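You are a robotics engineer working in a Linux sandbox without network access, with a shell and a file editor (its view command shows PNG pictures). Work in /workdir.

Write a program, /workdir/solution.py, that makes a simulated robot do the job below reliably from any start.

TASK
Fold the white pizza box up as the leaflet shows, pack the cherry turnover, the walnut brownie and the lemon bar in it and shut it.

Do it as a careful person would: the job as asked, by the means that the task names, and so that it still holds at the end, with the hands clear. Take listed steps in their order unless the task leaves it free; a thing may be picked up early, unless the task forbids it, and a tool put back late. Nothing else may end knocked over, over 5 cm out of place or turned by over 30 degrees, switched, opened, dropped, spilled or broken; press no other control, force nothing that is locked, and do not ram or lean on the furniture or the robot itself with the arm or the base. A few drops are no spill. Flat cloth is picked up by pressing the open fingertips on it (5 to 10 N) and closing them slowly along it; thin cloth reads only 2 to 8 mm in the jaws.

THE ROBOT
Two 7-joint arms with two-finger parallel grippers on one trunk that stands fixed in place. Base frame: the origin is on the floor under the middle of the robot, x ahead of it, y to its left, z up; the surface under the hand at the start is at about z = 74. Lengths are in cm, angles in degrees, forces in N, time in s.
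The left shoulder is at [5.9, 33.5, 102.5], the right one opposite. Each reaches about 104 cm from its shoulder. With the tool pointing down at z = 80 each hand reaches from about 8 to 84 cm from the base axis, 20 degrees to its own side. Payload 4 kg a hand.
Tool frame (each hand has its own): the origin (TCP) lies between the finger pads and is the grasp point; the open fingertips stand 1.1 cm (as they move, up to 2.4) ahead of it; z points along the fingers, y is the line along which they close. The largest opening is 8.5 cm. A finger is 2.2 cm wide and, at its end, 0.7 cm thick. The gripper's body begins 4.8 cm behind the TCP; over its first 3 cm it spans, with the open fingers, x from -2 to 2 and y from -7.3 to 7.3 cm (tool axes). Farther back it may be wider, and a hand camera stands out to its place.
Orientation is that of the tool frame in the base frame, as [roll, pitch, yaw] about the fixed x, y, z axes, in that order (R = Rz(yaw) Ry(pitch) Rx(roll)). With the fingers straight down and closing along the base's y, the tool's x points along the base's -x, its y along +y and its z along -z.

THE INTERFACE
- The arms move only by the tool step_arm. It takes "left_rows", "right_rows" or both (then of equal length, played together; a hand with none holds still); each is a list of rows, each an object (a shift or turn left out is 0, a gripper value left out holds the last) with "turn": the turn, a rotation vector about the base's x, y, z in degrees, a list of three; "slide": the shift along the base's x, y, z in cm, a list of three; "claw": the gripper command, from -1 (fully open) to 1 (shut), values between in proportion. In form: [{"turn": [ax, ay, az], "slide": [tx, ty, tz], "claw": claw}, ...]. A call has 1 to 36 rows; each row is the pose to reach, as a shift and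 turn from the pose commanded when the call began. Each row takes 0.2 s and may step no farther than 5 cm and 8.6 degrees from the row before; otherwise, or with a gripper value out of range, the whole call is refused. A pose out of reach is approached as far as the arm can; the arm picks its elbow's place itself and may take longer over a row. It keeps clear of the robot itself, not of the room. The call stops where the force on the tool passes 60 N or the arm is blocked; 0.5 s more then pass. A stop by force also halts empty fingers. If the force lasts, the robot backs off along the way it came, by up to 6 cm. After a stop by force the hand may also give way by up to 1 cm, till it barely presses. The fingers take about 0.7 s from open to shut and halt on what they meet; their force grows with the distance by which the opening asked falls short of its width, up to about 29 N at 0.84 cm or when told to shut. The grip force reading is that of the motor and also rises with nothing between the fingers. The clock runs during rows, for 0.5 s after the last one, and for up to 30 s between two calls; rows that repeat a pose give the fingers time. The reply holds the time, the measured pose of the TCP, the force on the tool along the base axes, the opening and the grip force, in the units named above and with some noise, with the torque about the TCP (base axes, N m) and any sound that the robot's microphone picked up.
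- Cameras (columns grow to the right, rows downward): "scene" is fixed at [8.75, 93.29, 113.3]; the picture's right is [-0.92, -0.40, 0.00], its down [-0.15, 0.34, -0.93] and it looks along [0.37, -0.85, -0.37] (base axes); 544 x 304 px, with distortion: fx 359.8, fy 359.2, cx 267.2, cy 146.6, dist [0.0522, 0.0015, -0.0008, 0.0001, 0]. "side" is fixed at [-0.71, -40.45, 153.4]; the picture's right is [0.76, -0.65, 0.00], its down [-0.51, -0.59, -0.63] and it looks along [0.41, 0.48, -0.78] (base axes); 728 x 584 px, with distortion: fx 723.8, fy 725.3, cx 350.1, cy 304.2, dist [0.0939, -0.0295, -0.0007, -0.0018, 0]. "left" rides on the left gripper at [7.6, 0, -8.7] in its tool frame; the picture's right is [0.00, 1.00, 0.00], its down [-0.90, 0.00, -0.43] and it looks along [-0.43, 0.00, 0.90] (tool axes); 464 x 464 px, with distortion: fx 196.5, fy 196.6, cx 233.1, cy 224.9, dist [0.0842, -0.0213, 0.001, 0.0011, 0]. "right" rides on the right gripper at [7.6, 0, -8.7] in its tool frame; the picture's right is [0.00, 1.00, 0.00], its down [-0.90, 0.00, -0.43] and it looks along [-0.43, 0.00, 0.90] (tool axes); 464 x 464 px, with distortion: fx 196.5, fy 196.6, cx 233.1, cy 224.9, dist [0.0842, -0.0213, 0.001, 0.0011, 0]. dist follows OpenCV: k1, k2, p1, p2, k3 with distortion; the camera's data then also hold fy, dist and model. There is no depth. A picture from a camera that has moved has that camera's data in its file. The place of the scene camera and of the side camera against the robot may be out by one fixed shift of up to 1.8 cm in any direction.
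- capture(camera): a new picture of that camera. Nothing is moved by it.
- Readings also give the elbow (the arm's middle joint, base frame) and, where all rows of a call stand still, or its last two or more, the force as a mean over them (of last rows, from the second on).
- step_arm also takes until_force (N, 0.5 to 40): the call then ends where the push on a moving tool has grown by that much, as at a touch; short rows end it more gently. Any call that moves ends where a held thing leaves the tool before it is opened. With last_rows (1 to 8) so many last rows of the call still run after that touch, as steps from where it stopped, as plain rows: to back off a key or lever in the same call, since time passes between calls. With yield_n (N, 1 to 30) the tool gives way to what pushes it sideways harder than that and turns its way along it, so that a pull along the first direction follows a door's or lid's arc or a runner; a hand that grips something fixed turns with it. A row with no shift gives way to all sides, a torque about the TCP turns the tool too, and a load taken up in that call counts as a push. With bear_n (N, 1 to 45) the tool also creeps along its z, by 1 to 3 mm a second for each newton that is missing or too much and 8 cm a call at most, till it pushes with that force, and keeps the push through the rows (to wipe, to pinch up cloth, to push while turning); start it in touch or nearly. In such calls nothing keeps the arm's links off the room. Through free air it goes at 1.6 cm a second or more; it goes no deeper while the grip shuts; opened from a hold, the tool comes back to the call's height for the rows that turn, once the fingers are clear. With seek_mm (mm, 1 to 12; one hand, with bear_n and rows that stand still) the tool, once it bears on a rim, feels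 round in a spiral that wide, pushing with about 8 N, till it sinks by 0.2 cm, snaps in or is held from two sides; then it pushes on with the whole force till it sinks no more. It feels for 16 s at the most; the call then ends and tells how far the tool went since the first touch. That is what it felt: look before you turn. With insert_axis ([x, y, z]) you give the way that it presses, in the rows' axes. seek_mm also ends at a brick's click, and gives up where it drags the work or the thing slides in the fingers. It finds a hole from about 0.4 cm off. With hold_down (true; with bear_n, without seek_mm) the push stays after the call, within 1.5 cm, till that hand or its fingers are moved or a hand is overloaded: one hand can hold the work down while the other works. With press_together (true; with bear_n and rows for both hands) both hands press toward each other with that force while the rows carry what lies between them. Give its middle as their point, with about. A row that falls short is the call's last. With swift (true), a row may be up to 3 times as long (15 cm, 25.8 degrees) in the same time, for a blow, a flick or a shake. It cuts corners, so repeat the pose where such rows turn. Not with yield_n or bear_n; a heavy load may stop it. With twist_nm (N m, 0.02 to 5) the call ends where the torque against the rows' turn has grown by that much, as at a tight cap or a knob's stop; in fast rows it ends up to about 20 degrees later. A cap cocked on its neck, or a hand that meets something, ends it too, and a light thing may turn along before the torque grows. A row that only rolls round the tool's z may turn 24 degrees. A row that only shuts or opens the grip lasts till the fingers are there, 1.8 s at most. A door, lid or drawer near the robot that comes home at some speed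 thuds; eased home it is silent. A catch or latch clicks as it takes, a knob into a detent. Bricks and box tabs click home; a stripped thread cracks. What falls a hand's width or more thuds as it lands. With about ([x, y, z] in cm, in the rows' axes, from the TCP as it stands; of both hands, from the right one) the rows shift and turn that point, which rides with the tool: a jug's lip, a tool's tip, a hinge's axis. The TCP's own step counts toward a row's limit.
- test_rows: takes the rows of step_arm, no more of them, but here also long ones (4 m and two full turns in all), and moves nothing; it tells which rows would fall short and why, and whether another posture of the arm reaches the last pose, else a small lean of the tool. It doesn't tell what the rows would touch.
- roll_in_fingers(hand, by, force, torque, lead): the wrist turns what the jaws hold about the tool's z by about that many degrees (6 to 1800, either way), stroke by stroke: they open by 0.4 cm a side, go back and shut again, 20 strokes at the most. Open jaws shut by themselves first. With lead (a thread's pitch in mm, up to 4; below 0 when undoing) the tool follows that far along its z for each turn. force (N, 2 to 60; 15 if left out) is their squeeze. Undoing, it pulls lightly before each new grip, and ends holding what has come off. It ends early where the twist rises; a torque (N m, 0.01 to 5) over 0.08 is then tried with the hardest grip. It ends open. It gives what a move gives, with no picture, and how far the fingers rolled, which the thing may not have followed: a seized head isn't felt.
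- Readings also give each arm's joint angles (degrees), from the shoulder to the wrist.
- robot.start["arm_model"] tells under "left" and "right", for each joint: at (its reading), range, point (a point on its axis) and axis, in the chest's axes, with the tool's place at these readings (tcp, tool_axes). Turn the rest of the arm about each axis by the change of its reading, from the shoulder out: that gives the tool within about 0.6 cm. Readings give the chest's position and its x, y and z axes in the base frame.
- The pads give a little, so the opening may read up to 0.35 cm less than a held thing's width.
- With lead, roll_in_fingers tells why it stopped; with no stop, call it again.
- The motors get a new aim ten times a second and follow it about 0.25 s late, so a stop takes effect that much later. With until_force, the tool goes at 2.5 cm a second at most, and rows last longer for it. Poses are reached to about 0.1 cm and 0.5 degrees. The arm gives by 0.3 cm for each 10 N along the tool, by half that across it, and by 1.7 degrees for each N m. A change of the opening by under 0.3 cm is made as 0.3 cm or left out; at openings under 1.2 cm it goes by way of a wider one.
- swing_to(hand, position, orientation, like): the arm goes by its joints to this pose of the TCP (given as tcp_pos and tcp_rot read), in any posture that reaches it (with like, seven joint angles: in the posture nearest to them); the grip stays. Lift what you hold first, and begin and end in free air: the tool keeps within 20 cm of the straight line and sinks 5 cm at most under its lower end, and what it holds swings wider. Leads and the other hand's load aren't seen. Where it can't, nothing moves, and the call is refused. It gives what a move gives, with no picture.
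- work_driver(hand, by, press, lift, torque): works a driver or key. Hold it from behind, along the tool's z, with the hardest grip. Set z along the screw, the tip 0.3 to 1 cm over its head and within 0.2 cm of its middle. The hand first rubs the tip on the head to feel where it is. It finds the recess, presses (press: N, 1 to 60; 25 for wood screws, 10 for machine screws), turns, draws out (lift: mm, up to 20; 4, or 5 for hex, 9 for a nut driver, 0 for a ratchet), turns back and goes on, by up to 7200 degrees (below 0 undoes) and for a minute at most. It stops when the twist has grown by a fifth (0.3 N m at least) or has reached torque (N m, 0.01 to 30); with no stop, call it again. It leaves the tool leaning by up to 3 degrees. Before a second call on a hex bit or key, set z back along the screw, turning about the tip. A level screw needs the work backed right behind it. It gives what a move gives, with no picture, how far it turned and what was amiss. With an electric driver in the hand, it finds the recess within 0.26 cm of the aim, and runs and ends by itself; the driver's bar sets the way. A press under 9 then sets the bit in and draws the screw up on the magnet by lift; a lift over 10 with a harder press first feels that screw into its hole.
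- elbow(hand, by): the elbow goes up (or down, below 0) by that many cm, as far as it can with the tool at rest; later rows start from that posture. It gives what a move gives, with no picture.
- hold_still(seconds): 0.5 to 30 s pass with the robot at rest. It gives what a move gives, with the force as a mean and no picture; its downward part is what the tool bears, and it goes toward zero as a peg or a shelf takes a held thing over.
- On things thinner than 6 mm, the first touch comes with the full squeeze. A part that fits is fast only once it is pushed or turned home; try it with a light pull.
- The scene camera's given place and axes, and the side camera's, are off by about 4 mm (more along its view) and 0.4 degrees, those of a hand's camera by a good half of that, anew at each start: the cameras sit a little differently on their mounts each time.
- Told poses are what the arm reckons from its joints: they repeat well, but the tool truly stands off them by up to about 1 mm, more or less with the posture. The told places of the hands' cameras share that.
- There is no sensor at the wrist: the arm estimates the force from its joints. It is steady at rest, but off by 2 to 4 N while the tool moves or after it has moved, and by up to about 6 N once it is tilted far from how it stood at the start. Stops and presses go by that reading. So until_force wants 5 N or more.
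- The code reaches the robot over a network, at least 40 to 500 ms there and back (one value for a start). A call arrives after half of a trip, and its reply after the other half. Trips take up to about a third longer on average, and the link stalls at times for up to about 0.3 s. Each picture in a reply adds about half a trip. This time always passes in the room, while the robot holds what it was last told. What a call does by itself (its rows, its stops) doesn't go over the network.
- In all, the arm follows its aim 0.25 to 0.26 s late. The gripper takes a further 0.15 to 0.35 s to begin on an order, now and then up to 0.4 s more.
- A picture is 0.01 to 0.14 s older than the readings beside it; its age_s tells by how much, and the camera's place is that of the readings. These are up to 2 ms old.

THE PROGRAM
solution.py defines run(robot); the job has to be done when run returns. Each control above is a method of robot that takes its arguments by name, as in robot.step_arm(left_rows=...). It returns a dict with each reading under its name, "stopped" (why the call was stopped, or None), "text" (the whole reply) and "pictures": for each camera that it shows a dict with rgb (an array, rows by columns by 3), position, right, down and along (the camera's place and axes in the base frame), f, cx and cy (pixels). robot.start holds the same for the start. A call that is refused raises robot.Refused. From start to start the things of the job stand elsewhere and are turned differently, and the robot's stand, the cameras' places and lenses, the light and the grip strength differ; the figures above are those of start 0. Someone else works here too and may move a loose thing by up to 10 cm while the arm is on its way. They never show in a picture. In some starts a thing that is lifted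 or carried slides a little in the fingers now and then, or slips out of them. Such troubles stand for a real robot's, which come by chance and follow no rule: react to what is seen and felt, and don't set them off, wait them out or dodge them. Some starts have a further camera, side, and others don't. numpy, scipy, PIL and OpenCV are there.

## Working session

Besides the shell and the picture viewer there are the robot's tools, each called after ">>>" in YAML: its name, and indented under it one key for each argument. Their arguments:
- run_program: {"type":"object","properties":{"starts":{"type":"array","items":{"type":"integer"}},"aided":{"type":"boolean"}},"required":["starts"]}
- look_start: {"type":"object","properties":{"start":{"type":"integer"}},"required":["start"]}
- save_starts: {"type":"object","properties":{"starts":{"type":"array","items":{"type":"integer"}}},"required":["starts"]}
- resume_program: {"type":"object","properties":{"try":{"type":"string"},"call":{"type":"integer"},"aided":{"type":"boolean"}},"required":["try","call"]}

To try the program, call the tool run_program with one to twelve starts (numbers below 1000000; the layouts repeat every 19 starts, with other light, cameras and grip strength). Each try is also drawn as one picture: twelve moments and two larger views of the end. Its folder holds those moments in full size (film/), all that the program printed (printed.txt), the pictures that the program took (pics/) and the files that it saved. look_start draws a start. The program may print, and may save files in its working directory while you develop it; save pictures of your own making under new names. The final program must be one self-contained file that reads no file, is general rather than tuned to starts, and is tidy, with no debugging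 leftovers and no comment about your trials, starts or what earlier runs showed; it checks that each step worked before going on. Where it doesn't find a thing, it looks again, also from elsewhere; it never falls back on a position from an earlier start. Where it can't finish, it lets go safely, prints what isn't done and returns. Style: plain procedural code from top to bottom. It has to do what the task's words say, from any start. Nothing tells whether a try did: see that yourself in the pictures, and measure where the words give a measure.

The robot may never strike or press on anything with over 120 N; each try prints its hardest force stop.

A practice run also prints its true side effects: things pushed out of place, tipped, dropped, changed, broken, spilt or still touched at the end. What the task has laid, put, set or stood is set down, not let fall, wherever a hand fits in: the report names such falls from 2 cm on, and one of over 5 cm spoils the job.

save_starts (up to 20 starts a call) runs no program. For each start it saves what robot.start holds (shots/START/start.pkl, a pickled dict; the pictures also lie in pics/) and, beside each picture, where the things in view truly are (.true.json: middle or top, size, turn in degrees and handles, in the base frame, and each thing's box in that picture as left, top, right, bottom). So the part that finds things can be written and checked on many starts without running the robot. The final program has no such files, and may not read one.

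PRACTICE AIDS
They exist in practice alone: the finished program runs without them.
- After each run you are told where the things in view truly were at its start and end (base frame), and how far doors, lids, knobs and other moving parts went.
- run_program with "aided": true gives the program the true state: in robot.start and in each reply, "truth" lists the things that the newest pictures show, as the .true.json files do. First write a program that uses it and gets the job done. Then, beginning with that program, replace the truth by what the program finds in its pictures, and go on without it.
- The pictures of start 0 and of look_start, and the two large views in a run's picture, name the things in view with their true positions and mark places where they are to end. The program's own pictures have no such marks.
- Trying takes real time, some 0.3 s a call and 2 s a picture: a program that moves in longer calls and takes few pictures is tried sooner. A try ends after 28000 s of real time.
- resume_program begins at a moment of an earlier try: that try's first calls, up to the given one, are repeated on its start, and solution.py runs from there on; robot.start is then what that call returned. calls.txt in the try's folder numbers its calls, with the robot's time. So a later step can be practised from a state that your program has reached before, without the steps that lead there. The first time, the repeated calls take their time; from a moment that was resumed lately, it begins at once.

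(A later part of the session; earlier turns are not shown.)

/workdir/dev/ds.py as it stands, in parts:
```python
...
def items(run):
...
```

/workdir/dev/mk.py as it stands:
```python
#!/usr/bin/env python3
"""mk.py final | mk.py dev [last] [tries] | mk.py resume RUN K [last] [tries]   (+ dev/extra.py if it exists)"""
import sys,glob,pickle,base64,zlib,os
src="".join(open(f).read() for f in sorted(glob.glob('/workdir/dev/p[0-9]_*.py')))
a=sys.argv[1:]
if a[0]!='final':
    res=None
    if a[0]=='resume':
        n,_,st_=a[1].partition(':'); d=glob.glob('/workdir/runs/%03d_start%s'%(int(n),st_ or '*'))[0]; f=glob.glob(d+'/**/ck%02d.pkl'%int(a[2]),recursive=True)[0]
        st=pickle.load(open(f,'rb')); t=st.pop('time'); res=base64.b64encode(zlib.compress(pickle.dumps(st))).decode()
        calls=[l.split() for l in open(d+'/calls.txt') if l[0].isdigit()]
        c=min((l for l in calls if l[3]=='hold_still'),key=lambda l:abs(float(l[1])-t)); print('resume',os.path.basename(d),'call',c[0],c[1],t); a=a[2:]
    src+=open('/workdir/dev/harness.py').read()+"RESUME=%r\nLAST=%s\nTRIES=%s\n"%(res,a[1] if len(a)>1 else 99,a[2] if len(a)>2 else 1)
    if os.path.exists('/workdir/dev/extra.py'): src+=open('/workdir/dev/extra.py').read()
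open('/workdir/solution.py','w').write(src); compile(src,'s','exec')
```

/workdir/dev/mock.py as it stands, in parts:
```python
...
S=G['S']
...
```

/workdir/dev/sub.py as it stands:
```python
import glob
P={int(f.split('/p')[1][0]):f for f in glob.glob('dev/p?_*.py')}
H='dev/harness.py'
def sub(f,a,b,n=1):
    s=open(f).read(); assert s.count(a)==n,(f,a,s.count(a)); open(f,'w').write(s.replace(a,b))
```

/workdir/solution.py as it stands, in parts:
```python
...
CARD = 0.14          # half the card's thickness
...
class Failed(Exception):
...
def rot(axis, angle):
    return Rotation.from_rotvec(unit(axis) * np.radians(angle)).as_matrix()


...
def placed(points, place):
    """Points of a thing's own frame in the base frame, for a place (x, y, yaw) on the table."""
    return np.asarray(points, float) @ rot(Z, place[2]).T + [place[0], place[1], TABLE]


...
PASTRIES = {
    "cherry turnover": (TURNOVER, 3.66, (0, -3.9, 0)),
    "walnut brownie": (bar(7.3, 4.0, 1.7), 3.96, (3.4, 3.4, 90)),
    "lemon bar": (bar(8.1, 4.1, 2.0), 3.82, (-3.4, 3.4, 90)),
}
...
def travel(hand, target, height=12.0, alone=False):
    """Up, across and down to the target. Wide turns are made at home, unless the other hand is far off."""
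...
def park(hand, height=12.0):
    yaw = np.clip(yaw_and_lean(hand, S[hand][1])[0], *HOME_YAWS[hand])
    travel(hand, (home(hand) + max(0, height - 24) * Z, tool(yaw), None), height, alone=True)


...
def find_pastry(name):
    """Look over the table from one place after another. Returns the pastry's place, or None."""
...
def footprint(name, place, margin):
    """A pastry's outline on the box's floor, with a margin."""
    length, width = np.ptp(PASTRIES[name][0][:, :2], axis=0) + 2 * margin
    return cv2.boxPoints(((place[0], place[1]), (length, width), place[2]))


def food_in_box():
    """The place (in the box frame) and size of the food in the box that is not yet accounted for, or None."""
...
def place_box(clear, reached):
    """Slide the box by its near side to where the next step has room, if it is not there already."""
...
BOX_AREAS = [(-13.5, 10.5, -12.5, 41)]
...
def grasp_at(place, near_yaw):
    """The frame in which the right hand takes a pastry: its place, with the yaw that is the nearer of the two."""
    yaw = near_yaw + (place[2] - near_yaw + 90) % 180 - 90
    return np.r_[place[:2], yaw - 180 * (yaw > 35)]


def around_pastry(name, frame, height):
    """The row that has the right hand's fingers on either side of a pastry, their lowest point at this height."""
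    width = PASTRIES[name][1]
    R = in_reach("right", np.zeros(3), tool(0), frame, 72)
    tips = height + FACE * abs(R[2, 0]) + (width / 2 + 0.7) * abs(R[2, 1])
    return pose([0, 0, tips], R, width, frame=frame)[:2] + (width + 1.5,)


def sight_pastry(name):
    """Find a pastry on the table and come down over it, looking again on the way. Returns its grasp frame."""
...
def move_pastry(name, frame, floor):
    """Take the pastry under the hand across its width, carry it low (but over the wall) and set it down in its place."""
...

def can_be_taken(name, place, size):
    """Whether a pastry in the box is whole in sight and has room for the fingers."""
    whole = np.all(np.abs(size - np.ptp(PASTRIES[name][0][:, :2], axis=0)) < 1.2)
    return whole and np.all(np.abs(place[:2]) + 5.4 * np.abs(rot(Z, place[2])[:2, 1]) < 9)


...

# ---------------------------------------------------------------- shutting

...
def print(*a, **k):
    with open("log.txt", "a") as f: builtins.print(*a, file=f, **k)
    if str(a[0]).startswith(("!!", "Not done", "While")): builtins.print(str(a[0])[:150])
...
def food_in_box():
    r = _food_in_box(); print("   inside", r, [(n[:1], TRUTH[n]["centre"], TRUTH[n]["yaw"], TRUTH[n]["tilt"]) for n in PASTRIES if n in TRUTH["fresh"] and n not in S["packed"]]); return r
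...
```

>>> resume_program:
  try: "045_start124"
  call: 327
  aided: true

```text
start 124: the program ran to its end; ended at 1443 s after 248 calls; force stops 0; side effects: sale brownie was dropped, not set down; sale turnover was dropped, not set down; sale bar was dropped, not set down; cherry turnover was let fall 7 cm into its place; walnut brownie was let fall 6 cm into its place; lemon bar was let fall 7 cm into its place; picture: runs/046_start124/film.png
truly, at the start (base frame, cm): white pizza box middle [48.9, 23.5, 74.1], turned 20.0 degrees; cherry turnover middle [55.4, -8.6, 75.0], turned 44.0 degrees; white pizza box inside top [48.8, 23.7, 74.3], turned 20.0 degrees; walnut brownie middle [39.4, -4.1, 74.9], turned 51.0 degrees; lemon bar middle [67.2, -7.5, 75.0], turned 76.0 degrees; white pizza box back wall middle [44.8, 34.9, 74.1], turned to -0.0 degrees (shut 90.0, open 0.0); white pizza box left side middle [38.0, 19.6, 74.1], turned to 0.0 degrees (shut 90.0, open 0.0); white pizza box right side middle [59.8, 27.4, 74.1], turned to 0.0 degrees (shut 90.0, open 0.0); white pizza box front wall middle [52.9, 12.2, 74.1], turned to -0.0 degrees (shut 90.0, open 0.0); white pizza box left back ear middle [34.0, 31.0, 74.1], turned to 0.0 degrees (shut 90.0, open 0.0); white pizza box right back ear middle [55.7, 38.7, 74.1], turned to 0.0 degrees (shut 90.0, open 0.0); white pizza box wall top middle [53.8, 9.6, 74.1], turned to -0.0 degrees (shut 90.0, open 0.0); white pizza box left front ear middle [42.1, 8.1, 74.1], turned to -0.0 degrees (shut 90.0, open 0.0); white pizza box right front ear middle [63.9, 15.9, 74.1], turned to -0.0 degrees (shut 90.0, open 0.0); white pizza box inner wall middle [54.7, 7.0, 74.1], turned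 to 0.0 degrees (shut 90.0, open 0.0); white pizza box lid middle [40.9, 45.8, 74.1], turned to 0.0 degrees (shut 90.0, open 0.0)
truly, at the end (base frame, cm): white pizza box middle [46.0, 10.1, 74.1], turned 0.0 degrees; cherry turnover middle [46.8, 4.6, 75.3], turned 3.0 degrees; white pizza box inside top [46.0, 10.3, 74.3], turned 0.0 degrees; walnut brownie middle [48.2, 9.2, 76.2], turned 74.0 degrees; lemon bar middle [42.6, 13.4, 75.3], turned 90.0 degrees; white pizza box wall top middle [46.0, 0.8, 79.0], turned to 87.0 degrees (shut 90.0, open 0.0); white pizza box lid middle [46.0, 10.6, 78.6], turned to 92.2 degrees (shut 90.0, open 0.0); white pizza box inner wall middle [46.0, 1.2, 76.6], turned to 92.2 degrees (shut 90.0, open 0.0); white pizza box front wall middle [46.0, 0.4, 76.6], turned to 89.4 degrees (shut 90.0, open 0.0); white pizza box lid flap middle [46.0, 1.5, 76.3], turned to 88.0 degrees (shut 90.0, open 0.0); white pizza box left lid wing middle [37.2, 10.3, 76.7], turned to 87.8 degrees (shut 90.0, open 0.0); white pizza box right lid wing middle [54.8, 10.4, 76.7], turned to 87.8 degrees (shut 90.0, open 0.0); white pizza box left side middle [36.8, 10.1, 76.6], turned to 89.7 degrees (shut 90.0, open 0.0); white pizza box right side middle [55.2, 10.2, 76.6], turned to 89.6 degrees (shut 90.0, open 0.0); white pizza box back wall middle [45.9, 19.8, 76.6], turned to 89.8 degrees (shut 90.0, open 0.0); white pizza box right back ear middle [52.4, 19.3, 76.6], turned to 93.7 degrees (shut 90.0, open 0.0)
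truly, parts that move: white pizza box back wall turns from 90 (shut) to 0 (open) degrees: -0 at the start, -0.5 to 90.6 on the way, 89.8 at the end; white pizza box left side turns from 90 (shut) to 0 (open) degrees: 0 at the start, 0 to 90 on the way, 89.7 at the end; white pizza box right side turns from 90 (shut) to 0 (open) degrees: 0 at the start, 0 to 89.6 on the way, 89.6 at the end; white pizza box front wall turns from 90 (shut) to 0 (open) degrees: -0 at the start, -0 to 91 on the way, 89.4 at the end; white pizza box left back ear turns from 90 (shut) to 0 (open) degrees: 0 at the start, 0 to 94.1 on the way, 93.7 at the end; white pizza box right back ear turns from 90 (shut) to 0 (open) degrees: 0 at the start, 0 to 94 on the way, 93.7 at the end; white pizza box wall top turns from 90 (shut) to 0 (open) degrees: -0 at the start, -0 to 91.4 on the way, 87 at the end; white pizza box left front ear turns from 90 (shut) to 0 (open) degrees: -0 at the start, -0 to 94.9 on the way, 89.6 at the end
!! While packing the cherry turnover: test drop. t=969
!! While packing the walnut brownie: test drop. t=1058
!! While packing the lemon bar: test drop. t=1167
!! While packing the lemon bar: the right hand could not go on (stopped in row 17 (right hand): the force on the tool changed by as much as was asked)
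```

```bash
cd /workdir; sed -n '/== 10 /,/== 13 /p' runs/046_start124/log.txt | grep -v 'look r\|place \| see \|grip reads' | sed 's/the commanded pose.*//; s/FW=.*WT=[0-9]*//' | cut -c1-200
```

```text
== 10 packing the cherry turnover t=903.4
   inside None [('c', [55.4, -8.6, 75.0], 44.0, 0), ('w', [39.4, -4.1, 74.9], 51.0, 0), ('l', [67.2, -7.5, 75.0], 76.0, 0)]
   >> t=955 STOP stopped in row 6 (right hand): the held thing left the tool; 
   test drop cherry turnover [ 1.15 -6.33  7.98]
!! While packing the cherry turnover: test drop. t=969 ['<lambda>', 'pack', 'move_pastry', 'go']
   peek t=969 [46.0, 15.0, 74.1] 0.0  [('c', [46.9, 9.7, 75.3], 0)]
   inside (array([ 0.81, -5.05,  3.73]), array([9.04, 3.99])) [('c', [46.9, 9.7, 75.3], 4.0, 0), ('w', [39.4, -4.1, 74.9], 51.0, 0), ('l', [67.2, -7.5, 75.0], 76.0, 0)]
   inside (array([ 0.82, -5.06,  3.37]), array([9.04, 4.  ])) [('c', [46.9, 9.7, 75.3], 4.0, 0), ('w', [39.4, -4.1, 74.9], 51.0, 0), ('l', [67.2, -7.5, 75.0], 76.0, 0)]
== 11 packing the walnut brownie t=1021.1
   inside None [('w', [39.4, -4.1, 74.9], 51.0, 0), ('l', [67.2, -7.5, 75.0], 76.0, 0)]
   test drop walnut brownie [ 1.23 -1.27  7.91]
!! While packing the walnut brownie: test drop. t=1058 ['<lambda>', 'pack', 'move_pastry', 'go']
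   peek t=1058 [46.0, 15.0, 74.1] 0.0  [('c', [46.9, 9.7, 75.3], 0), ('w', [47.5, 14.1, 76.2], 16)]
   inside (array([ 1.63,  0.  , 80.84]), array([5.91, 4.19])) [('w', [47.5, 14.1, 76.2], 80.0, 16), ('l', [67.2, -7.5, 75.0], 76.0, 0)]
   inside (array([ 1.62, -0.01, 80.54]), array([5.93, 4.19])) [('w', [47.5, 14.1, 76.2], 80.0, 16), ('l', [67.2, -7.5, 75.0], 76.0, 0)]
== 12 packing the lemon bar t=1110.3
   inside None [('l', [67.2, -7.5, 75.0], 76.0, 0)]
   test drop lemon bar [-3.44  3.35  8.05]
!! While packing the lemon bar: test drop. t=1167 ['<lambda>', 'pack', 'move_pastry', 'go']
   peek t=1167 [46.0, 10.2, 74.1] 0.0  [('c', [46.8, 5.0, 75.3], 0), ('w', [47.4, 9.4, 76.2], 16), ('l', [42.5, 13.5, 75.3], 0)]
   inside (array([-3.48,  3.44, 85.91]), array([8.32, 4.29])) [('l', [42.5, 13.5, 75.3], 86.0, 0)]
   >> t=1195 STOP stopped in row 17 (right hand): the force on the tool changed by as much as was asked; 
!! While packing the lemon bar: the right hand could not go on (stopped in row 17 (right hand): the force on the tool changed by as much as was asked). t=1195 ['<lambda>', 'pack', 'move_pastry', 'go',
   peek t=1195 [46.0, 10.2, 74.1] 0.0  [('c', [46.8, 5.0, 75.3], 0), ('w', [47.4, 9.4, 76.2], 16), ('l', [42.5, 13.5, 75.3], 0)]
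   inside (array([-3.51,  3.42, 86.1 ]), array([8.33, 4.29])) [('l', [42.5, 13.5, 75.3], 86.0, 0)]
   inside (array([-3.5,  3.4, 90. ]), array([8.2, 4.2])) [('l', [42.6, 13.5, 75.3], 90.0, 0)]
== 13 shutting the lid t=1247.1
```

```bash
cd /workdir; cat > /tmp/e.py <<'EOF'
exec(open('/workdir/dev/sub.py').read())
s=open(P[7]).read()
a=s.index('def can_be_taken'); b=s.index('# ---------------------------------------------------------------- shutting')
s=s[:a]+'''def to_be_moved(name, place, size):
    """Whether a pastry in the box lies off its place, whole in sight and with room for the fingers."""
    solid, _, spot = PASTRIES[name]
    off = np.linalg.norm(place[:2] - spot[:2]) > 1.2 or abs((place[2] - spot[2] + 90) % 180 - 90) > 20
    whole = np.all(np.abs(size - np.ptp(solid[:, :2], axis=0)) < 1.2)
    across = rot(Z, place[2])[:2, 1]
    crowded = any(cv2.pointPolygonTest(footprint(other, at, 1.2), tuple(place[:2] + way * across), False) >= 0
                  for other, at in S["packed"].items() for way in (-3.4, 3.4))
    return off and whole and not crowded and np.all(np.abs(place[:2]) + 5.4 * np.abs(across) < 9)


def pack(name):
    """Bring a pastry into the box, or put it straight if it has come to lie there, and see that it is in."""
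    park("left")
    inside = food_in_box()
    if inside is not None and to_be_moved(name, *inside):
        x, y, yaw = inside[0]
        frame = grasp_at(np.r_[placed([x, y, 0], S["box"])[:2], S["box"][2] + yaw], -65)
        travel("right", around_pastry(name, frame, 7), alone=True)
        move_pastry(name, frame, 2 * CARD)
    elif inside is None or find_pastry(name) is not None:
        place_box(BOX_AREAS + [(-14, 14, -15, 0)], [("right", (3.4, 3.4))])
        move_pastry(name, sight_pastry(name), 0)
    inside = food_in_box()
    if inside is None or to_be_moved(name, *inside):
        raise Failed("the %s is not in its place in the box" % name)
    S["packed"][name] = inside[0]


'''+s[b:]
open(P[7],'w').write(s)
EOF
python3 /tmp/e.py; python3 dev/mk.py final; OMP_NUM_THREADS=1 python3 dev/mock.py 2>&1 | tail -3; python3 -m pyflakes solution.py 2>&1 | head; awk 'length>125' solution.py | wc -l; wc -l solution.py; python3 - <<'EOF'
import numpy as np
G={}; exec(open('/workdir/solution.py').read(),G)
G['S']['packed']={'cherry turnover':np.array([0,-3.9,0.]),'walnut brownie':np.array([3.4,3.4,90.])}
for p in ([-3.4,3.4,90],[-3.4,5,90],[-2,3.4,90],[-3.4,1.9,90]): print(p,G['to_be_moved']('lemon bar',np.array(p,float),np.array([8.2,4.2])))
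EOF
```

```text
The box is folded, packed and shut.
mock ended: t=1039 calls=417 real=13
python3.13: No module named pyflakes
4
1310 solution.py
[-3.4, 3.4, 90] False
[-3.4, 5, 90] True
[-2, 3.4, 90] False
[-3.4, 1.9, 90] True
```

>>> run_program:
  starts: [200,201,202,203,204,205,206,207,208,209]

```text
start 200: the program ran to its end; ended at 1248 s after 457 calls; force stops 0; side effects: none; picture: runs/047_start200/film.png
truly, at the start (base frame, cm): white pizza box middle [48.9, 23.5, 74.1], turned 20.0 degrees; cherry turnover middle [55.4, -8.6, 75.0], turned 44.0 degrees; white pizza box inside top [48.8, 23.7, 74.3], turned 20.0 degrees; walnut brownie middle [39.4, -4.1, 74.9], turned 51.0 degrees; lemon bar middle [67.2, -7.5, 75.0], turned 76.0 degrees; white pizza box back wall middle [44.8, 34.9, 74.1], turned to -0.0 degrees (shut 90.0, open 0.0); white pizza box right back ear middle [55.7, 38.7, 74.1], turned to 0.0 degrees (shut 90.0, open 0.0); white pizza box right side middle [59.8, 27.4, 74.1], turned to 0.0 degrees (shut 90.0, open 0.0); white pizza box left back ear middle [34.0, 31.0, 74.1], turned to 0.0 degrees (shut 90.0, open 0.0); white pizza box left side middle [38.0, 19.6, 74.1], turned to 0.0 degrees (shut 90.0, open 0.0); white pizza box lid middle [40.9, 45.8, 74.1], turned to 0.0 degrees (shut 90.0, open 0.0); white pizza box right lid wing middle [50.8, 49.6, 74.1], turned to 0.0 degrees (shut 90.0, open 0.0); white pizza box front wall middle [52.9, 12.2, 74.1], turned to -0.0 degrees (shut 90.0, open 0.0); white pizza box left lid wing middle [30.9, 42.5, 74.1], turned to 0.0 degrees (shut 90.0, open 0.0); white pizza box right front ear middle [63.9, 15.9, 74.1], turned to -0.0 degrees (shut 90.0,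 open 0.0); white pizza box wall top middle [53.8, 9.6, 74.1], turned to -0.0 degrees (shut 90.0, open 0.0)
truly, at the end (base frame, cm): white pizza box middle [46.0, 11.0, 74.1], turned -1.0 degrees; cherry turnover middle [45.8, 6.9, 75.3], turned -1.0 degrees; white pizza box inside top [46.0, 11.2, 74.3], turned -1.0 degrees; walnut brownie middle [49.6, 14.3, 75.2], turned 89.0 degrees; lemon bar middle [42.7, 14.7, 75.3], turned 88.0 degrees; white pizza box wall top middle [45.9, 1.6, 79.0], turned to 89.8 degrees (shut 90.0, open 0.0); white pizza box lid middle [46.0, 11.5, 78.6], turned to 92.2 degrees (shut 90.0, open 0.0); white pizza box inner wall middle [45.9, 2.0, 76.6], turned to 89.3 degrees (shut 90.0, open 0.0); white pizza box front wall middle [45.8, 1.3, 76.6], turned to 89.4 degrees (shut 90.0, open 0.0); white pizza box lid flap middle [45.9, 2.4, 76.3], turned to 88.0 degrees (shut 90.0, open 0.0); white pizza box right front ear middle [52.1, 1.5, 76.6], turned to 89.6 degrees (shut 90.0, open 0.0); white pizza box left front ear middle [39.6, 1.8, 76.6], turned to 89.6 degrees (shut 90.0, open 0.0); white pizza box right lid wing middle [54.8, 11.1, 76.7], turned to 87.8 degrees (shut 90.0, open 0.0); white pizza box left lid wing middle [37.3, 11.4, 76.7], turned to 88.0 degrees (shut 90.0, open 0.0); white pizza box right side middle [55.2, 10.8, 76.6], turned to 89.5 degrees (shut 90.0, open 0.0); white pizza box left side middle [36.9, 11.2, 76.6], turned to 89.7 degrees (shut 90.0, open 0.0)
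truly, parts that move: white pizza box back wall turns from 90 (shut) to 0 (open) degrees: -0 at the start, -1.1 to 90.6 on the way, 89.9 at the end; white pizza box right back ear turns from 90 (shut) to 0 (open) degrees: 0 at the start, -27.9 to 158 on the way, 93 at the end; white pizza box right side turns from 90 (shut) to 0 (open) degrees: 0 at the start, 0 to 146.5 on the way, 89.5 at the end; white pizza box left back ear turns from 90 (shut) to 0 (open) degrees: 0 at the start, -32.9 to 158.5 on the way, 94 at the end; white pizza box left side turns from 90 (shut) to 0 (open) degrees: 0 at the start, 0 to 147.8 on the way, 89.7 at the end; white pizza box lid turns from 90 (shut) to 0 (open) degrees: 0 at the start, -0.8 to 92.2 on the way, 92.2 at the end; white pizza box right lid wing turns from 90 (shut) to 0 (open) degrees: 0 at the start, 0 to 146.5 on the way, 87.8 at the end; white pizza box front wall turns from 90 (shut) to 0 (open) degrees: -0 at the start, -0 to 91.6 on the way, 89.4 at the end
The box is folded, packed and shut.

start 201: the program ran to its end; ended at 1306 s after 478 calls; force stops 0; side effects: none; picture: runs/047_start201/film.png
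truly, at the start (base frame, cm): white pizza box middle [42.0, 21.1, 74.1], turned 12.0 degrees; cherry turnover middle [41.9, -18.9, 75.0], turned 76.0 degrees; white pizza box inside top [42.0, 21.3, 74.3], turned 12.0 degrees; walnut brownie middle [57.5, -11.7, 74.9], turned -32.0 degrees; lemon bar middle [56.5, -0.6, 75.0], turned -59.0 degrees; white pizza box right side middle [53.3, 23.4, 74.1], turned to 0.0 degrees (shut 90.0, open 0.0); white pizza box right back ear middle [50.9, 35.2, 74.1], turned to 0.0 degrees (shut 90.0, open 0.0); white pizza box back wall middle [39.6, 32.9, 74.1], turned to -0.0 degrees (shut 90.0, open 0.0); white pizza box right front ear middle [55.8, 11.4, 74.1], turned to -0.0 degrees (shut 90.0, open 0.0); white pizza box front wall middle [44.4, 9.3, 74.1], turned to -0.0 degrees (shut 90.0, open 0.0); white pizza box wall top middle [45.0, 6.6, 74.1], turned to -0.0 degrees (shut 90.0, open 0.0); box leaflet middle [75.9, 21.9, 87.3], turned -84.0 degrees; white pizza box left side middle [30.7, 18.8, 74.1], turned to 0.0 degrees (shut 90.0, open 0.0); white pizza box inner wall middle [45.5, 4.0, 74.1], turned to 0.0 degrees (shut 90.0, open 0.0); white pizza box left back ear middle [28.3, 30.6, 74.1], turned to 0.0 degrees (shut 90.0, open 0.0); white pizza box left front ear middle [33.2, 6.8, 74.1], turned to -0.0 degrees (shut 90.0, open 0.0)
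truly, at the end (base frame, cm): white pizza box middle [46.0, 7.9, 74.1], turned 0.0 degrees; cherry turnover middle [45.8, 3.9, 75.3], turned 0.0 degrees; white pizza box inside top [46.0, 8.0, 74.3], turned 0.0 degrees; walnut brownie middle [49.4, 11.2, 75.2], turned -90.0 degrees; lemon bar middle [42.6, 11.3, 75.3], turned -90.0 degrees; white pizza box wall top middle [46.0, -1.5, 78.9], turned to 91.9 degrees (shut 90.0, open 0.0); white pizza box lid middle [46.0, 8.4, 78.6], turned to 92.7 degrees (shut 90.0, open 0.0); white pizza box inner wall middle [46.0, -1.1, 76.6], turned to 87.2 degrees (shut 90.0, open 0.0); white pizza box front wall middle [46.0, -1.8, 76.6], turned to 89.4 degrees (shut 90.0, open 0.0); white pizza box lid flap middle [46.0, -0.7, 76.3], turned to 87.4 degrees (shut 90.0, open 0.0); white pizza box left front ear middle [39.8, -1.5, 76.6], turned to 89.6 degrees (shut 90.0, open 0.0); white pizza box right front ear middle [52.2, -1.5, 76.6], turned to 89.6 degrees (shut 90.0, open 0.0); white pizza box left lid wing middle [37.2, 8.2, 76.7], turned to 87.8 degrees (shut 90.0, open 0.0); white pizza box right lid wing middle [54.8, 8.2, 76.7], turned to 87.8 degrees (shut 90.0, open 0.0); white pizza box left side middle [36.8, 7.9, 76.6], turned to 89.8 degrees (shut 90.0, open 0.0); white pizza box right side middle [55.2, 7.9, 76.6], turned to 89.6 degrees (shut 90.0, open 0.0)
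truly, parts that move: white pizza box right side turns from 90 (shut) to 0 (open) degrees: 0 at the start, 0 to 151.7 on the way, 89.6 at the end; white pizza box right back ear turns from 90 (shut) to 0 (open) degrees: 0 at the start, -48.7 to 159.5 on the way, 94.2 at the end; white pizza box back wall turns from 90 (shut) to 0 (open) degrees: -0 at the start, -1.2 to 90.7 on the way, 89.4 at the end; white pizza box right front ear turns from 90 (shut) to 0 (open) degrees: -0 at the start, -48.8 to 139.6 on the way, 89.6 at the end; white pizza box front wall turns from 90 (shut) to 0 (open) degrees: -0 at the start, -0 to 91.1 on the way, 89.4 at the end; white pizza box wall top turns from 90 (shut) to 0 (open) degrees: -0 at the start, -0 to 94.6 on the way, 91.9 at the end; white pizza box left side turns from 90 (shut) to 0 (open) degrees: 0 at the start, 0 to 148.6 on the way, 89.8 at the end; white pizza box inner wall turns from 90 (shut) to 0 (open) degrees: 0 at the start, 0 to 109.5 on the way, 87.2 at the end
The box is folded, packed and shut.

start 202: the program ran to its end; ended at 1313 s after 516 calls; force stops 0; side effects: none; picture: runs/047_start202/film.png
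truly, at the start (base frame, cm): white pizza box middle [39.3, 22.2, 74.1], turned -4.0 degrees; cherry turnover middle [40.2, -22.5, 75.0], turned -134.0 degrees; white pizza box inside top [39.3, 22.4, 74.3], turned -4.0 degrees; walnut brownie middle [39.1, -6.6, 74.9], turned -120.0 degrees; lemon bar middle [61.2, -10.9, 75.0], turned 160.0 degrees; white pizza box right back ear middle [51.6, 33.5, 74.1], turned to 0.0 degrees (shut 90.0, open 0.0); white pizza box right side middle [50.8, 21.5, 74.1], turned to 0.0 degrees (shut 90.0, open 0.0); white pizza box back wall middle [40.1, 34.3, 74.1], turned to -0.0 degrees (shut 90.0, open 0.0); white pizza box right lid wing middle [51.4, 45.5, 74.1], turned to 0.0 degrees (shut 90.0, open 0.0); white pizza box right front ear middle [50.0, 9.3, 74.1], turned to -0.0 degrees (shut 90.0, open 0.0); white pizza box lid middle [40.8, 45.8, 74.1], turned to 0.0 degrees (shut 90.0, open 0.0); white pizza box front wall middle [38.5, 10.2, 74.1], turned to -0.0 degrees (shut 90.0, open 0.0); white pizza box left back ear middle [28.5, 35.0, 74.1], turned to 0.0 degrees (shut 90.0, open 0.0); white pizza box left side middle [27.7, 23.0, 74.1], turned to 0.0 degrees (shut 90.0, open 0.0); box leaflet middle [76.1, 20.8, 87.3], turned -96.0 degrees; white pizza box wall top middle [38.3, 7.5, 74.1], turned to -0.0 degrees (shut 90.0, open 0.0)
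truly, at the end (base frame, cm): white pizza box middle [45.9, 8.2, 74.1], turned 1.0 degrees; cherry turnover middle [45.9, 4.1, 75.3], turned -178.0 degrees; white pizza box inside top [45.9, 8.4, 74.3], turned 1.0 degrees; walnut brownie middle [49.2, 11.6, 75.2], turned -88.0 degrees; lemon bar middle [42.4, 11.5, 75.3], turned 92.0 degrees; white pizza box wall top middle [46.1, -1.1, 78.9], turned to 91.6 degrees (shut 90.0, open 0.0); white pizza box lid middle [45.9, 8.7, 78.6], turned to 91.9 degrees (shut 90.0, open 0.0); white pizza box inner wall middle [46.1, -0.8, 76.6], turned to 87.6 degrees (shut 90.0, open 0.0); white pizza box front wall middle [46.2, -1.5, 76.6], turned to 89.4 degrees (shut 90.0, open 0.0); white pizza box lid flap middle [46.1, -0.4, 76.3], turned to 88.3 degrees (shut 90.0, open 0.0); white pizza box left front ear middle [39.9, -1.3, 76.6], turned to 89.6 degrees (shut 90.0, open 0.0); white pizza box right front ear middle [52.4, -1.0, 76.6], turned to 89.6 degrees (shut 90.0, open 0.0); white pizza box left lid wing middle [37.2, 8.2, 76.7], turned to 89.2 degrees (shut 90.0, open 0.0); white pizza box right lid wing middle [54.7, 8.6, 76.7], turned to 87.8 degrees (shut 90.0, open 0.0); white pizza box left side middle [36.8, 8.0, 76.6], turned to 89.8 degrees (shut 90.0, open 0.0); white pizza box right side middle [55.1, 8.4, 76.6], turned to 90.0 degrees (shut 90.0, open 0.0)
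truly, parts that move: white pizza box right back ear turns from 90 (shut) to 0 (open) degrees: 0 at the start, -52.7 to 159.5 on the way, 94.2 at the end; white pizza box right side turns from 90 (shut) to 0 (open) degrees: 0 at the start, 0 to 152.8 on the way, 90 at the end; white pizza box back wall turns from 90 (shut) to 0 (open) degrees: -0 at the start, -1.5 to 90.7 on the way, 90.1 at the end; white pizza box right lid wing turns from 90 (shut) to 0 (open) degrees: 0 at the start, 0 to 145.4 on the way, 87.8 at the end; white pizza box right front ear turns from 90 (shut) to 0 (open) degrees: -0 at the start, -52.7 to 141.9 on the way, 89.6 at the end; white pizza box lid turns from 90 (shut) to 0 (open) degrees: 0 at the start, -0.7 to 91.9 on the way, 91.9 at the end; white pizza box front wall turns from 90 (shut) to 0 (open) degrees: -0 at the start, -0 to 90.7 on the way, 89.4 at the end; white pizza box left back ear turns from 90 (shut) to 0 (open) degrees: 0 at the start, -53.3 to 159.4 on the way, 94.7 at the end
While folding the near wing: the near wing does not stand.
The box is folded, packed and shut.

start 203: the program ran to its end; ended at 1295 s after 458 calls; force stops 0; side effects: none; picture: runs/047_start203/film.png
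truly, at the start (base frame, cm): white pizza box middle [59.7, 16.3, 74.1], turned -4.0 degrees; cherry turnover middle [47.0, -12.2, 75.0], turned 15.0 degrees; white pizza box inside top [59.7, 16.4, 74.3], turned -4.0 degrees; walnut brownie middle [39.8, -2.2, 74.9], turned -112.0 degrees; lemon bar middle [66.3, -22.1, 75.0], turned 66.0 degrees; white pizza box left back ear middle [49.0, 29.0, 74.1], turned to 0.0 degrees (shut 90.0, open 0.0); white pizza box left side middle [48.2, 17.0, 74.1], turned to 0.0 degrees (shut 90.0, open 0.0); white pizza box back wall middle [60.5, 28.3, 74.1], turned to -0.0 degrees (shut 90.0, open 0.0); white pizza box left front ear middle [47.4, 4.8, 74.1], turned to -0.0 degrees (shut 90.0, open 0.0); white pizza box inner wall middle [58.6, -1.2, 74.1], turned to 0.0 degrees (shut 90.0, open 0.0); white pizza box left lid wing middle [50.7, 40.9, 74.1], turned to 0.0 degrees (shut 90.0, open 0.0); white pizza box wall top middle [58.8, 1.5, 74.1], turned to -0.0 degrees (shut 90.0, open 0.0); white pizza box lid middle [61.3, 39.8, 74.1], turned to 0.0 degrees (shut 90.0, open 0.0); white pizza box front wall middle [58.9, 4.2, 74.1], turned to -0.0 degrees (shut 90.0, open 0.0); white pizza box right back ear middle [72.0, 27.5, 74.1], turned to 0.0 degrees (shut 90.0, open 0.0); white pizza box right side middle [71.3, 15.5, 74.1], turned to 0.0 degrees (shut 90.0, open 0.0)
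truly, at the end (base frame, cm): white pizza box middle [46.1, 7.9, 74.1], turned 0.0 degrees; cherry turnover middle [46.0, 4.0, 75.3], turned -1.0 degrees; white pizza box inside top [46.1, 8.1, 74.3], turned 0.0 degrees; walnut brownie middle [49.6, 11.1, 75.2], turned -91.0 degrees; lemon bar middle [42.6, 11.4, 75.3], turned 89.0 degrees; white pizza box wall top middle [46.1, -1.5, 78.9], turned to 90.8 degrees (shut 90.0, open 0.0); white pizza box lid middle [46.1, 8.5, 78.6], turned to 93.3 degrees (shut 90.0, open 0.0); white pizza box inner wall middle [46.1, -1.1, 76.6], turned to 88.3 degrees (shut 90.0, open 0.0); white pizza box front wall middle [46.1, -1.8, 76.6], turned to 89.4 degrees (shut 90.0, open 0.0); white pizza box lid flap middle [46.1, -0.7, 76.3], turned to 86.7 degrees (shut 90.0, open 0.0); white pizza box left front ear middle [39.8, -1.4, 76.6], turned to 89.6 degrees (shut 90.0, open 0.0); white pizza box right front ear middle [52.3, -1.5, 76.6], turned to 89.6 degrees (shut 90.0, open 0.0); white pizza box left lid wing middle [37.4, 8.3, 76.7], turned to 87.9 degrees (shut 90.0, open 0.0); white pizza box right lid wing middle [54.9, 8.2, 76.7], turned to 87.8 degrees (shut 90.0, open 0.0); white pizza box left side middle [37.0, 7.9, 76.6], turned to 89.6 degrees (shut 90.0, open 0.0); white pizza box right side middle [55.3, 7.9, 76.6], turned to 89.7 degrees (shut 90.0, open 0.0)
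truly, parts that move: white pizza box left back ear turns from 90 (shut) to 0 (open) degrees: 0 at the start, -27.9 to 158.1 on the way, 93.5 at the end; white pizza box left side turns from 90 (shut) to 0 (open) degrees: 0 at the start, 0 to 146.6 on the way, 89.6 at the end; white pizza box back wall turns from 90 (shut) to 0 (open) degrees: -0 at the start, -0.5 to 90.7 on the way, 88.8 at the end; white pizza box left front ear turns from 90 (shut) to 0 (open) degrees: -0 at the start, -27.9 to 139.8 on the way, 89.6 at the end; white pizza box inner wall turns from 90 (shut) to 0 (open) degrees: 0 at the start, 0 to 110.1 on the way, 88.3 at the end; white pizza box left lid wing turns from 90 (shut) to 0 (open) degrees: 0 at the start, 0 to 147.4 on the way, 87.9 at the end; white pizza box wall top turns from 90 (shut) to 0 (open) degrees: -0 at the start, -0 to 93.3 on the way, 90.8 at the end; white pizza box lid turns from 90 (shut) to 0 (open) degrees: 0 at the start, -0.7 to 93.3 on the way, 93.3 at the end
The box is folded, packed and shut.

start 204: the program ran to its end; ended at 1094 s after 440 calls; force stops 0; side effects: none; picture: runs/047_start204/film.png
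truly, at the start (base frame, cm): white pizza box middle [51.4, 12.1, 74.1], turned 10.0 degrees; cherry turnover middle [36.0, -24.5, 75.0], turned -105.0 degrees; white pizza box inside top [51.3, 12.2, 74.3], turned 10.0 degrees; walnut brownie middle [44.1, -21.7, 74.9], turned 64.0 degrees; lemon bar middle [63.5, -20.5, 75.0], turned -20.0 degrees; white pizza box left side middle [40.0, 10.0, 74.1], turned to 0.0 degrees (shut 90.0, open 0.0); white pizza box left back ear middle [37.9, 21.8, 74.1], turned to 0.0 degrees (shut 90.0, open 0.0); white pizza box back wall middle [49.2, 24.0, 74.1], turned to -0.0 degrees (shut 90.0, open 0.0); white pizza box left front ear middle [42.2, -2.0, 74.1], turned to -0.0 degrees (shut 90.0, open 0.0); white pizza box front wall middle [53.5, 0.2, 74.1], turned to -0.0 degrees (shut 90.0, open 0.0); white pizza box wall top middle [54.0, -2.5, 74.1], turned to -0.0 degrees (shut 90.0, open 0.0); white pizza box right side middle [62.7, 14.1, 74.1], turned to 0.0 degrees (shut 90.0, open 0.0); white pizza box right back ear middle [60.6, 25.9, 74.1], turned to 0.0 degrees (shut 90.0, open 0.0); white pizza box inner wall middle [54.5, -5.2, 74.1], turned to 0.0 degrees (shut 90.0, open 0.0); white pizza box left lid wing middle [36.7, 33.8, 74.1], turned to 0.0 degrees (shut 90.0, open 0.0); white pizza box lid middle [47.2, 35.3, 74.1], turned to 0.0 degrees (shut 90.0, open 0.0)
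truly, at the end (base frame, cm): white pizza box middle [47.3, 7.6, 74.1], turned -1.0 degrees; cherry turnover middle [46.9, 3.7, 75.3], turned 179.0 degrees; white pizza box inside top [47.3, 7.8, 74.3], turned -1.0 degrees; walnut brownie middle [50.8, 10.9, 75.2], turned 88.0 degrees; lemon bar middle [44.0, 11.2, 75.3], turned -92.0 degrees; white pizza box wall top middle [47.0, -1.7, 79.0], turned to 88.5 degrees (shut 90.0, open 0.0); white pizza box lid middle [47.3, 8.1, 78.6], turned to 92.5 degrees (shut 90.0, open 0.0); white pizza box inner wall middle [47.0, -1.4, 76.6], turned to 90.7 degrees (shut 90.0, open 0.0); white pizza box front wall middle [47.0, -2.1, 76.6], turned to 89.4 degrees (shut 90.0, open 0.0); white pizza box lid flap middle [47.0, -1.0, 76.3], turned to 87.6 degrees (shut 90.0, open 0.0); white pizza box right front ear middle [53.3, -1.9, 76.6], turned to 89.6 degrees (shut 90.0, open 0.0); white pizza box left front ear middle [40.8, -1.6, 76.6], turned to 89.6 degrees (shut 90.0, open 0.0); white pizza box right lid wing middle [56.0, 7.7, 76.7], turned to 87.8 degrees (shut 90.0, open 0.0); white pizza box left lid wing middle [38.5, 8.1, 76.7], turned to 88.0 degrees (shut 90.0, open 0.0); white pizza box right side middle [56.4, 7.4, 76.6], turned to 89.6 degrees (shut 90.0, open 0.0); white pizza box left side middle [38.1, 7.8, 76.6], turned to 89.9 degrees (shut 90.0, open 0.0)
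truly, parts that move: white pizza box left side turns from 90 (shut) to 0 (open) degrees: 0 at the start, 0 to 150.2 on the way, 89.9 at the end; white pizza box left back ear turns from 90 (shut) to 0 (open) degrees: 0 at the start, -43.3 to 160.5 on the way, 94.9 at the end; white pizza box back wall turns from 90 (shut) to 0 (open) degrees: -0 at the start, -1.1 to 90.6 on the way, 89.5 at the end; white pizza box left front ear turns from 90 (shut) to 0 (open) degrees: -0 at the start, -43.4 to 139 on the way, 89.6 at the end; white pizza box front wall turns from 90 (shut) to 0 (open) degrees: -0 at the start, -0 to 91.1 on the way, 89.4 at the end; white pizza box wall top turns from 90 (shut) to 0 (open) degrees: -0 at the start, -0 to 93 on the way, 88.5 at the end; white pizza box right side turns from 90 (shut) to 0 (open) degrees: 0 at the start, 0 to 146.7 on the way, 89.6 at the end; white pizza box right back ear turns from 90 (shut) to 0 (open) degrees: 0 at the start, -27.9 to 158 on the way, 93.3 at the end
The box is folded, packed and shut.

start 205: the program ran to its end; ended at 1229 s after 493 calls; force stops 0; side effects: none; picture: runs/047_start205/film.png
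truly, at the start (base frame, cm): white pizza box middle [41.2, 18.2, 74.1], turned 3.0 degrees; cherry turnover middle [46.7, -14.7, 75.0], turned 89.0 degrees; white pizza box inside top [41.1, 18.4, 74.3], turned 3.0 degrees; walnut brownie middle [56.2, -25.7, 74.9], turned 160.0 degrees; lemon bar middle [59.6, -14.2, 75.0], turned 112.0 degrees; white pizza box right side middle [52.7, 18.8, 74.1], turned to 0.0 degrees (shut 90.0, open 0.0); white pizza box right back ear middle [52.0, 30.8, 74.1], turned to 0.0 degrees (shut 90.0, open 0.0); white pizza box back wall middle [40.5, 30.3, 74.1], turned to -0.0 degrees (shut 90.0, open 0.0); white pizza box right front ear middle [53.4, 6.6, 74.1], turned to -0.0 degrees (shut 90.0, open 0.0); white pizza box front wall middle [41.8, 6.1, 74.1], turned to -0.0 degrees (shut 90.0, open 0.0); white pizza box wall top middle [42.0, 3.4, 74.1], turned to -0.0 degrees (shut 90.0, open 0.0); box leaflet middle [76.8, 27.9, 87.3], turned -86.0 degrees; white pizza box left side middle [29.6, 17.5, 74.1], turned to 0.0 degrees (shut 90.0, open 0.0); white pizza box right lid wing middle [50.4, 42.7, 74.1], turned to 0.0 degrees (shut 90.0, open 0.0); white pizza box inner wall middle [42.2, 0.7, 74.1], turned to 0.0 degrees (shut 90.0, open 0.0); white pizza box left back ear middle [29.0, 29.5, 74.1], turned to 0.0 degrees (shut 90.0, open 0.0)
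truly, at the end (base frame, cm): white pizza box middle [45.8, 8.2, 74.1], turned 0.0 degrees; cherry turnover middle [45.6, 4.4, 75.3], turned 1.0 degrees; white pizza box inside top [45.8, 8.4, 74.3], turned 0.0 degrees; walnut brownie middle [49.2, 11.7, 75.2], turned 90.0 degrees; lemon bar middle [42.4, 11.6, 75.3], turned 91.0 degrees; white pizza box wall top middle [45.8, -1.1, 78.9], turned to 92.0 degrees (shut 90.0, open 0.0); white pizza box lid middle [45.8, 8.7, 78.6], turned to 91.8 degrees (shut 90.0, open 0.0); white pizza box inner wall middle [45.8, -0.7, 76.6], turned to 87.1 degrees (shut 90.0, open 0.0); white pizza box front wall middle [45.8, -1.5, 76.6], turned to 89.4 degrees (shut 90.0, open 0.0); white pizza box lid flap middle [45.8, -0.4, 76.3], turned to 88.5 degrees (shut 90.0, open 0.0); white pizza box right front ear middle [52.1, -1.1, 76.6], turned to 89.6 degrees (shut 90.0, open 0.0); white pizza box left front ear middle [39.6, -1.1, 76.5], turned to 89.6 degrees (shut 90.0, open 0.0); white pizza box right lid wing middle [54.6, 8.5, 76.7], turned to 87.8 degrees (shut 90.0, open 0.0); white pizza box left lid wing middle [37.0, 8.4, 76.7], turned to 88.5 degrees (shut 90.0, open 0.0); white pizza box right side middle [54.9, 8.3, 76.6], turned to 90.0 degrees (shut 90.0, open 0.0); white pizza box left side middle [36.7, 8.2, 76.6], turned to 90.2 degrees (shut 90.0, open 0.0)
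truly, parts that move: white pizza box right side turns from 90 (shut) to 0 (open) degrees: 0 at the start, 0 to 151.5 on the way, 90 at the end; white pizza box right back ear turns from 90 (shut) to 0 (open) degrees: 0 at the start, -48 to 159 on the way, 94.2 at the end; white pizza box back wall turns from 90 (shut) to 0 (open) degrees: -0 at the start, -1 to 90.7 on the way, 90.3 at the end; white pizza box right front ear turns from 90 (shut) to 0 (open) degrees: -0 at the start, -48.1 to 141.6 on the way, 89.6 at the end; white pizza box front wall turns from 90 (shut) to 0 (open) degrees: -0 at the start, -0 to 90.8 on the way, 89.4 at the end; white pizza box wall top turns from 90 (shut) to 0 (open) degrees: -0 at the start, -0 to 97.6 on the way, 92 at the end; white pizza box left side turns from 90 (shut) to 0 (open) degrees: 0 at the start, 0 to 152.1 on the way, 90.2 at the end; white pizza box right lid wing turns from 90 (shut) to 0 (open) degrees: 0 at the start, 0 to 144.8 on the way, 87.8 at the end
The box is folded, packed and shut.

start 206: the program ran to its end; ended at 1199 s after 435 calls; force stops 0; side effects: none; picture: runs/047_start206/film.png
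truly, at the start (base frame, cm): white pizza box middle [44.9, 13.5, 74.1], turned 0.0 degrees; cherry turnover middle [43.9, -27.5, 75.0], turned 160.0 degrees; white pizza box inside top [44.9, 13.7, 74.3], turned 0.0 degrees; walnut brownie middle [62.3, -9.3, 74.9], turned 40.0 degrees; lemon bar middle [64.5, -24.0, 75.0], turned -130.0 degrees; white pizza box left side middle [33.4, 13.5, 74.1], turned to 0.0 degrees (shut 90.0, open 0.0); white pizza box back wall middle [44.9, 25.6, 74.1], turned to -0.0 degrees (shut 90.0, open 0.0); white pizza box front wall middle [45.0, 1.5, 74.1], turned to -0.0 degrees (shut 90.0, open 0.0); white pizza box right side middle [56.5, 13.6, 74.1], turned to 0.0 degrees (shut 90.0, open 0.0); white pizza box wall top middle [45.0, -1.3, 74.1], turned to -0.0 degrees (shut 90.0, open 0.0); white pizza box left back ear middle [33.3, 25.5, 74.1], turned to 0.0 degrees (shut 90.0, open 0.0); white pizza box left front ear middle [33.5, 1.2, 74.1], turned to -0.0 degrees (shut 90.0, open 0.0); white pizza box right back ear middle [56.4, 25.6, 74.1], turned to 0.0 degrees (shut 90.0, open 0.0); white pizza box right front ear middle [56.6, 1.4, 74.1], turned to -0.0 degrees (shut 90.0, open 0.0); white pizza box inner wall middle [45.1, -4.0, 74.1], turned to 0.0 degrees (shut 90.0, open 0.0); white pizza box lid middle [44.8, 37.2, 74.1], turned to 0.0 degrees (shut 90.0, open 0.0)
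truly, at the end (base frame, cm): white pizza box middle [47.1, 7.6, 74.1], turned 0.0 degrees; cherry turnover middle [47.1, 3.9, 75.3], turned 180.0 degrees; white pizza box inside top [47.1, 7.8, 74.3], turned 0.0 degrees; walnut brownie middle [50.5, 10.9, 75.2], turned 90.0 degrees; lemon bar middle [43.7, 11.1, 75.3], turned -90.0 degrees; white pizza box wall top middle [47.1, -1.7, 78.9], turned to 92.0 degrees (shut 90.0, open 0.0); white pizza box lid middle [47.1, 8.1, 78.6], turned to 92.3 degrees (shut 90.0, open 0.0); white pizza box inner wall middle [47.1, -1.4, 76.6], turned to 87.2 degrees (shut 90.0, open 0.0); white pizza box front wall middle [47.1, -2.1, 76.6], turned to 89.4 degrees (shut 90.0, open 0.0); white pizza box lid flap middle [47.1, -1.0, 76.3], turned to 87.9 degrees (shut 90.0, open 0.0); white pizza box left front ear middle [40.9, -1.7, 76.5], turned to 89.6 degrees (shut 90.0, open 0.0); white pizza box right front ear middle [53.3, -1.7, 76.5], turned to 89.6 degrees (shut 90.0, open 0.0); white pizza box left lid wing middle [38.3, 7.9, 76.7], turned to 87.9 degrees (shut 90.0, open 0.0); white pizza box right lid wing middle [55.9, 7.9, 76.7], turned to 87.9 degrees (shut 90.0, open 0.0); white pizza box left side middle [38.0, 7.6, 76.6], turned to 90.2 degrees (shut 90.0, open 0.0); white pizza box right side middle [56.3, 7.6, 76.6], turned to 90.3 degrees (shut 90.0, open 0.0)
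truly, parts that move: white pizza box left side turns from 90 (shut) to 0 (open) degrees: 0 at the start, 0 to 152.2 on the way, 90.2 at the end; white pizza box back wall turns from 90 (shut) to 0 (open) degrees: -0 at the start, -1.1 to 90.7 on the way, 89.8 at the end; white pizza box front wall turns from 90 (shut) to 0 (open) degrees: -0 at the start, -0 to 90.8 on the way, 89.4 at the end; white pizza box right side turns from 90 (shut) to 0 (open) degrees: 0 at the start, 0 to 152.8 on the way, 90.3 at the end; white pizza box wall top turns from 90 (shut) to 0 (open) degrees: -0 at the start, -0 to 96.7 on the way, 92 at the end; white pizza box left back ear turns from 90 (shut) to 0 (open) degrees: 0 at the start, -50.4 to 160 on the way, 94.9 at the end; white pizza box left front ear turns from 90 (shut) to 0 (open) degrees: -0 at the start, -50.5 to 141.4 on the way, 89.6 at the end; white pizza box right back ear turns from 90 (shut) to 0 (open) degrees: 0 at the start, -52.6 to 159.9 on the way, 94.5 at the end
The box is folded, packed and shut.

start 207: the program ran to its end; ended at 1303 s after 491 calls; force stops 0; side effects: none; picture: runs/047_start207/film.png
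truly, at the start (base frame, cm): white pizza box middle [44.7, 24.3, 74.1], turned 16.0 degrees; cherry turnover middle [40.6, -6.7, 75.0], turned 170.0 degrees; white pizza box inside top [44.6, 24.5, 74.3], turned 16.0 degrees; walnut brownie middle [53.3, -17.8, 74.9], turned -118.0 degrees; lemon bar middle [65.7, -7.3, 75.0], turned 7.0 degrees; white pizza box right side middle [55.8, 27.4, 74.1], turned to 0.0 degrees (shut 90.0, open 0.0); white pizza box front wall middle [47.9, 12.7, 74.1], turned to -0.0 degrees (shut 90.0, open 0.0); white pizza box right front ear middle [59.1, 15.6, 74.1], turned to -0.0 degrees (shut 90.0, open 0.0); white pizza box wall top middle [48.7, 10.1, 74.1], turned to -0.0 degrees (shut 90.0, open 0.0); white pizza box back wall middle [41.5, 36.0, 74.1], turned to -0.0 degrees (shut 90.0, open 0.0); white pizza box left side middle [33.5, 21.2, 74.1], turned to 0.0 degrees (shut 90.0, open 0.0); white pizza box right back ear middle [52.6, 39.0, 74.1], turned to 0.0 degrees (shut 90.0, open 0.0); white pizza box inner wall middle [49.4, 7.5, 74.1], turned to 0.0 degrees (shut 90.0, open 0.0); white pizza box left front ear middle [36.8, 9.4, 74.1], turned to -0.0 degrees (shut 90.0, open 0.0); box leaflet middle [77.7, 27.6, 87.3], turned -100.0 degrees; white pizza box left back ear middle [30.3, 32.8, 74.1], turned to 0.0 degrees (shut 90.0, open 0.0)
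truly, at the end (base frame, cm): white pizza box middle [45.9, 11.0, 74.1], turned 0.0 degrees; cherry turnover middle [45.8, 6.9, 75.3], turned -180.0 degrees; white pizza box inside top [45.9, 11.2, 74.3], turned 0.0 degrees; walnut brownie middle [49.3, 14.3, 75.2], turned -89.0 degrees; lemon bar middle [42.5, 14.6, 75.3], turned -91.0 degrees; white pizza box wall top middle [45.9, 1.6, 78.9], turned to 91.9 degrees (shut 90.0, open 0.0); white pizza box lid middle [45.9, 11.5, 78.6], turned to 92.6 degrees (shut 90.0, open 0.0); white pizza box inner wall middle [45.9, 2.0, 76.6], turned to 87.3 degrees (shut 90.0, open 0.0); white pizza box front wall middle [45.9, 1.3, 76.6], turned to 89.4 degrees (shut 90.0, open 0.0); white pizza box lid flap middle [45.9, 2.4, 76.3], turned to 87.5 degrees (shut 90.0, open 0.0); white pizza box right front ear middle [52.2, 1.7, 76.6], turned to 89.6 degrees (shut 90.0, open 0.0); white pizza box left front ear middle [39.7, 1.6, 76.6], turned to 89.6 degrees (shut 90.0, open 0.0); white pizza box right lid wing middle [54.7, 11.3, 76.7], turned to 87.8 degrees (shut 90.0, open 0.0); white pizza box left lid wing middle [37.2, 11.3, 76.7], turned to 89.4 degrees (shut 90.0, open 0.0); white pizza box right side middle [55.1, 11.0, 76.6], turned to 90.0 degrees (shut 90.0, open 0.0); white pizza box left side middle [36.8, 11.0, 76.6], turned to 90.0 degrees (shut 90.0, open 0.0)
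truly, parts that move: white pizza box right side turns from 90 (shut) to 0 (open) degrees: 0 at the start, 0 to 151.7 on the way, 90 at the end; white pizza box front wall turns from 90 (shut) to 0 (open) degrees: -0 at the start, -0 to 90.9 on the way, 89.4 at the end; white pizza box right front ear turns from 90 (shut) to 0 (open) degrees: -0 at the start, -48.6 to 140.6 on the way, 89.6 at the end; white pizza box wall top turns from 90 (shut) to 0 (open) degrees: -0 at the start, -0 to 98.1 on the way, 91.9 at the end; white pizza box back wall turns from 90 (shut) to 0 (open) degrees: -0 at the start, -1.1 to 90.7 on the way, 89.5 at the end; white pizza box left side turns from 90 (shut) to 0 (open) degrees: 0 at the start, 0 to 150.8 on the way, 90 at the end; white pizza box right back ear turns from 90 (shut) to 0 (open) degrees: 0 at the start, -48.6 to 160.7 on the way, 94.5 at the end; white pizza box inner wall turns from 90 (shut) to 0 (open) degrees: 0 at the start, 0 to 109.3 on the way, 87.3 at the end
The box is folded, packed and shut.

start 208: the program ran to its end; ended at 1327 s after 543 calls; force stops 0; side effects: none; picture: runs/047_start208/film.png
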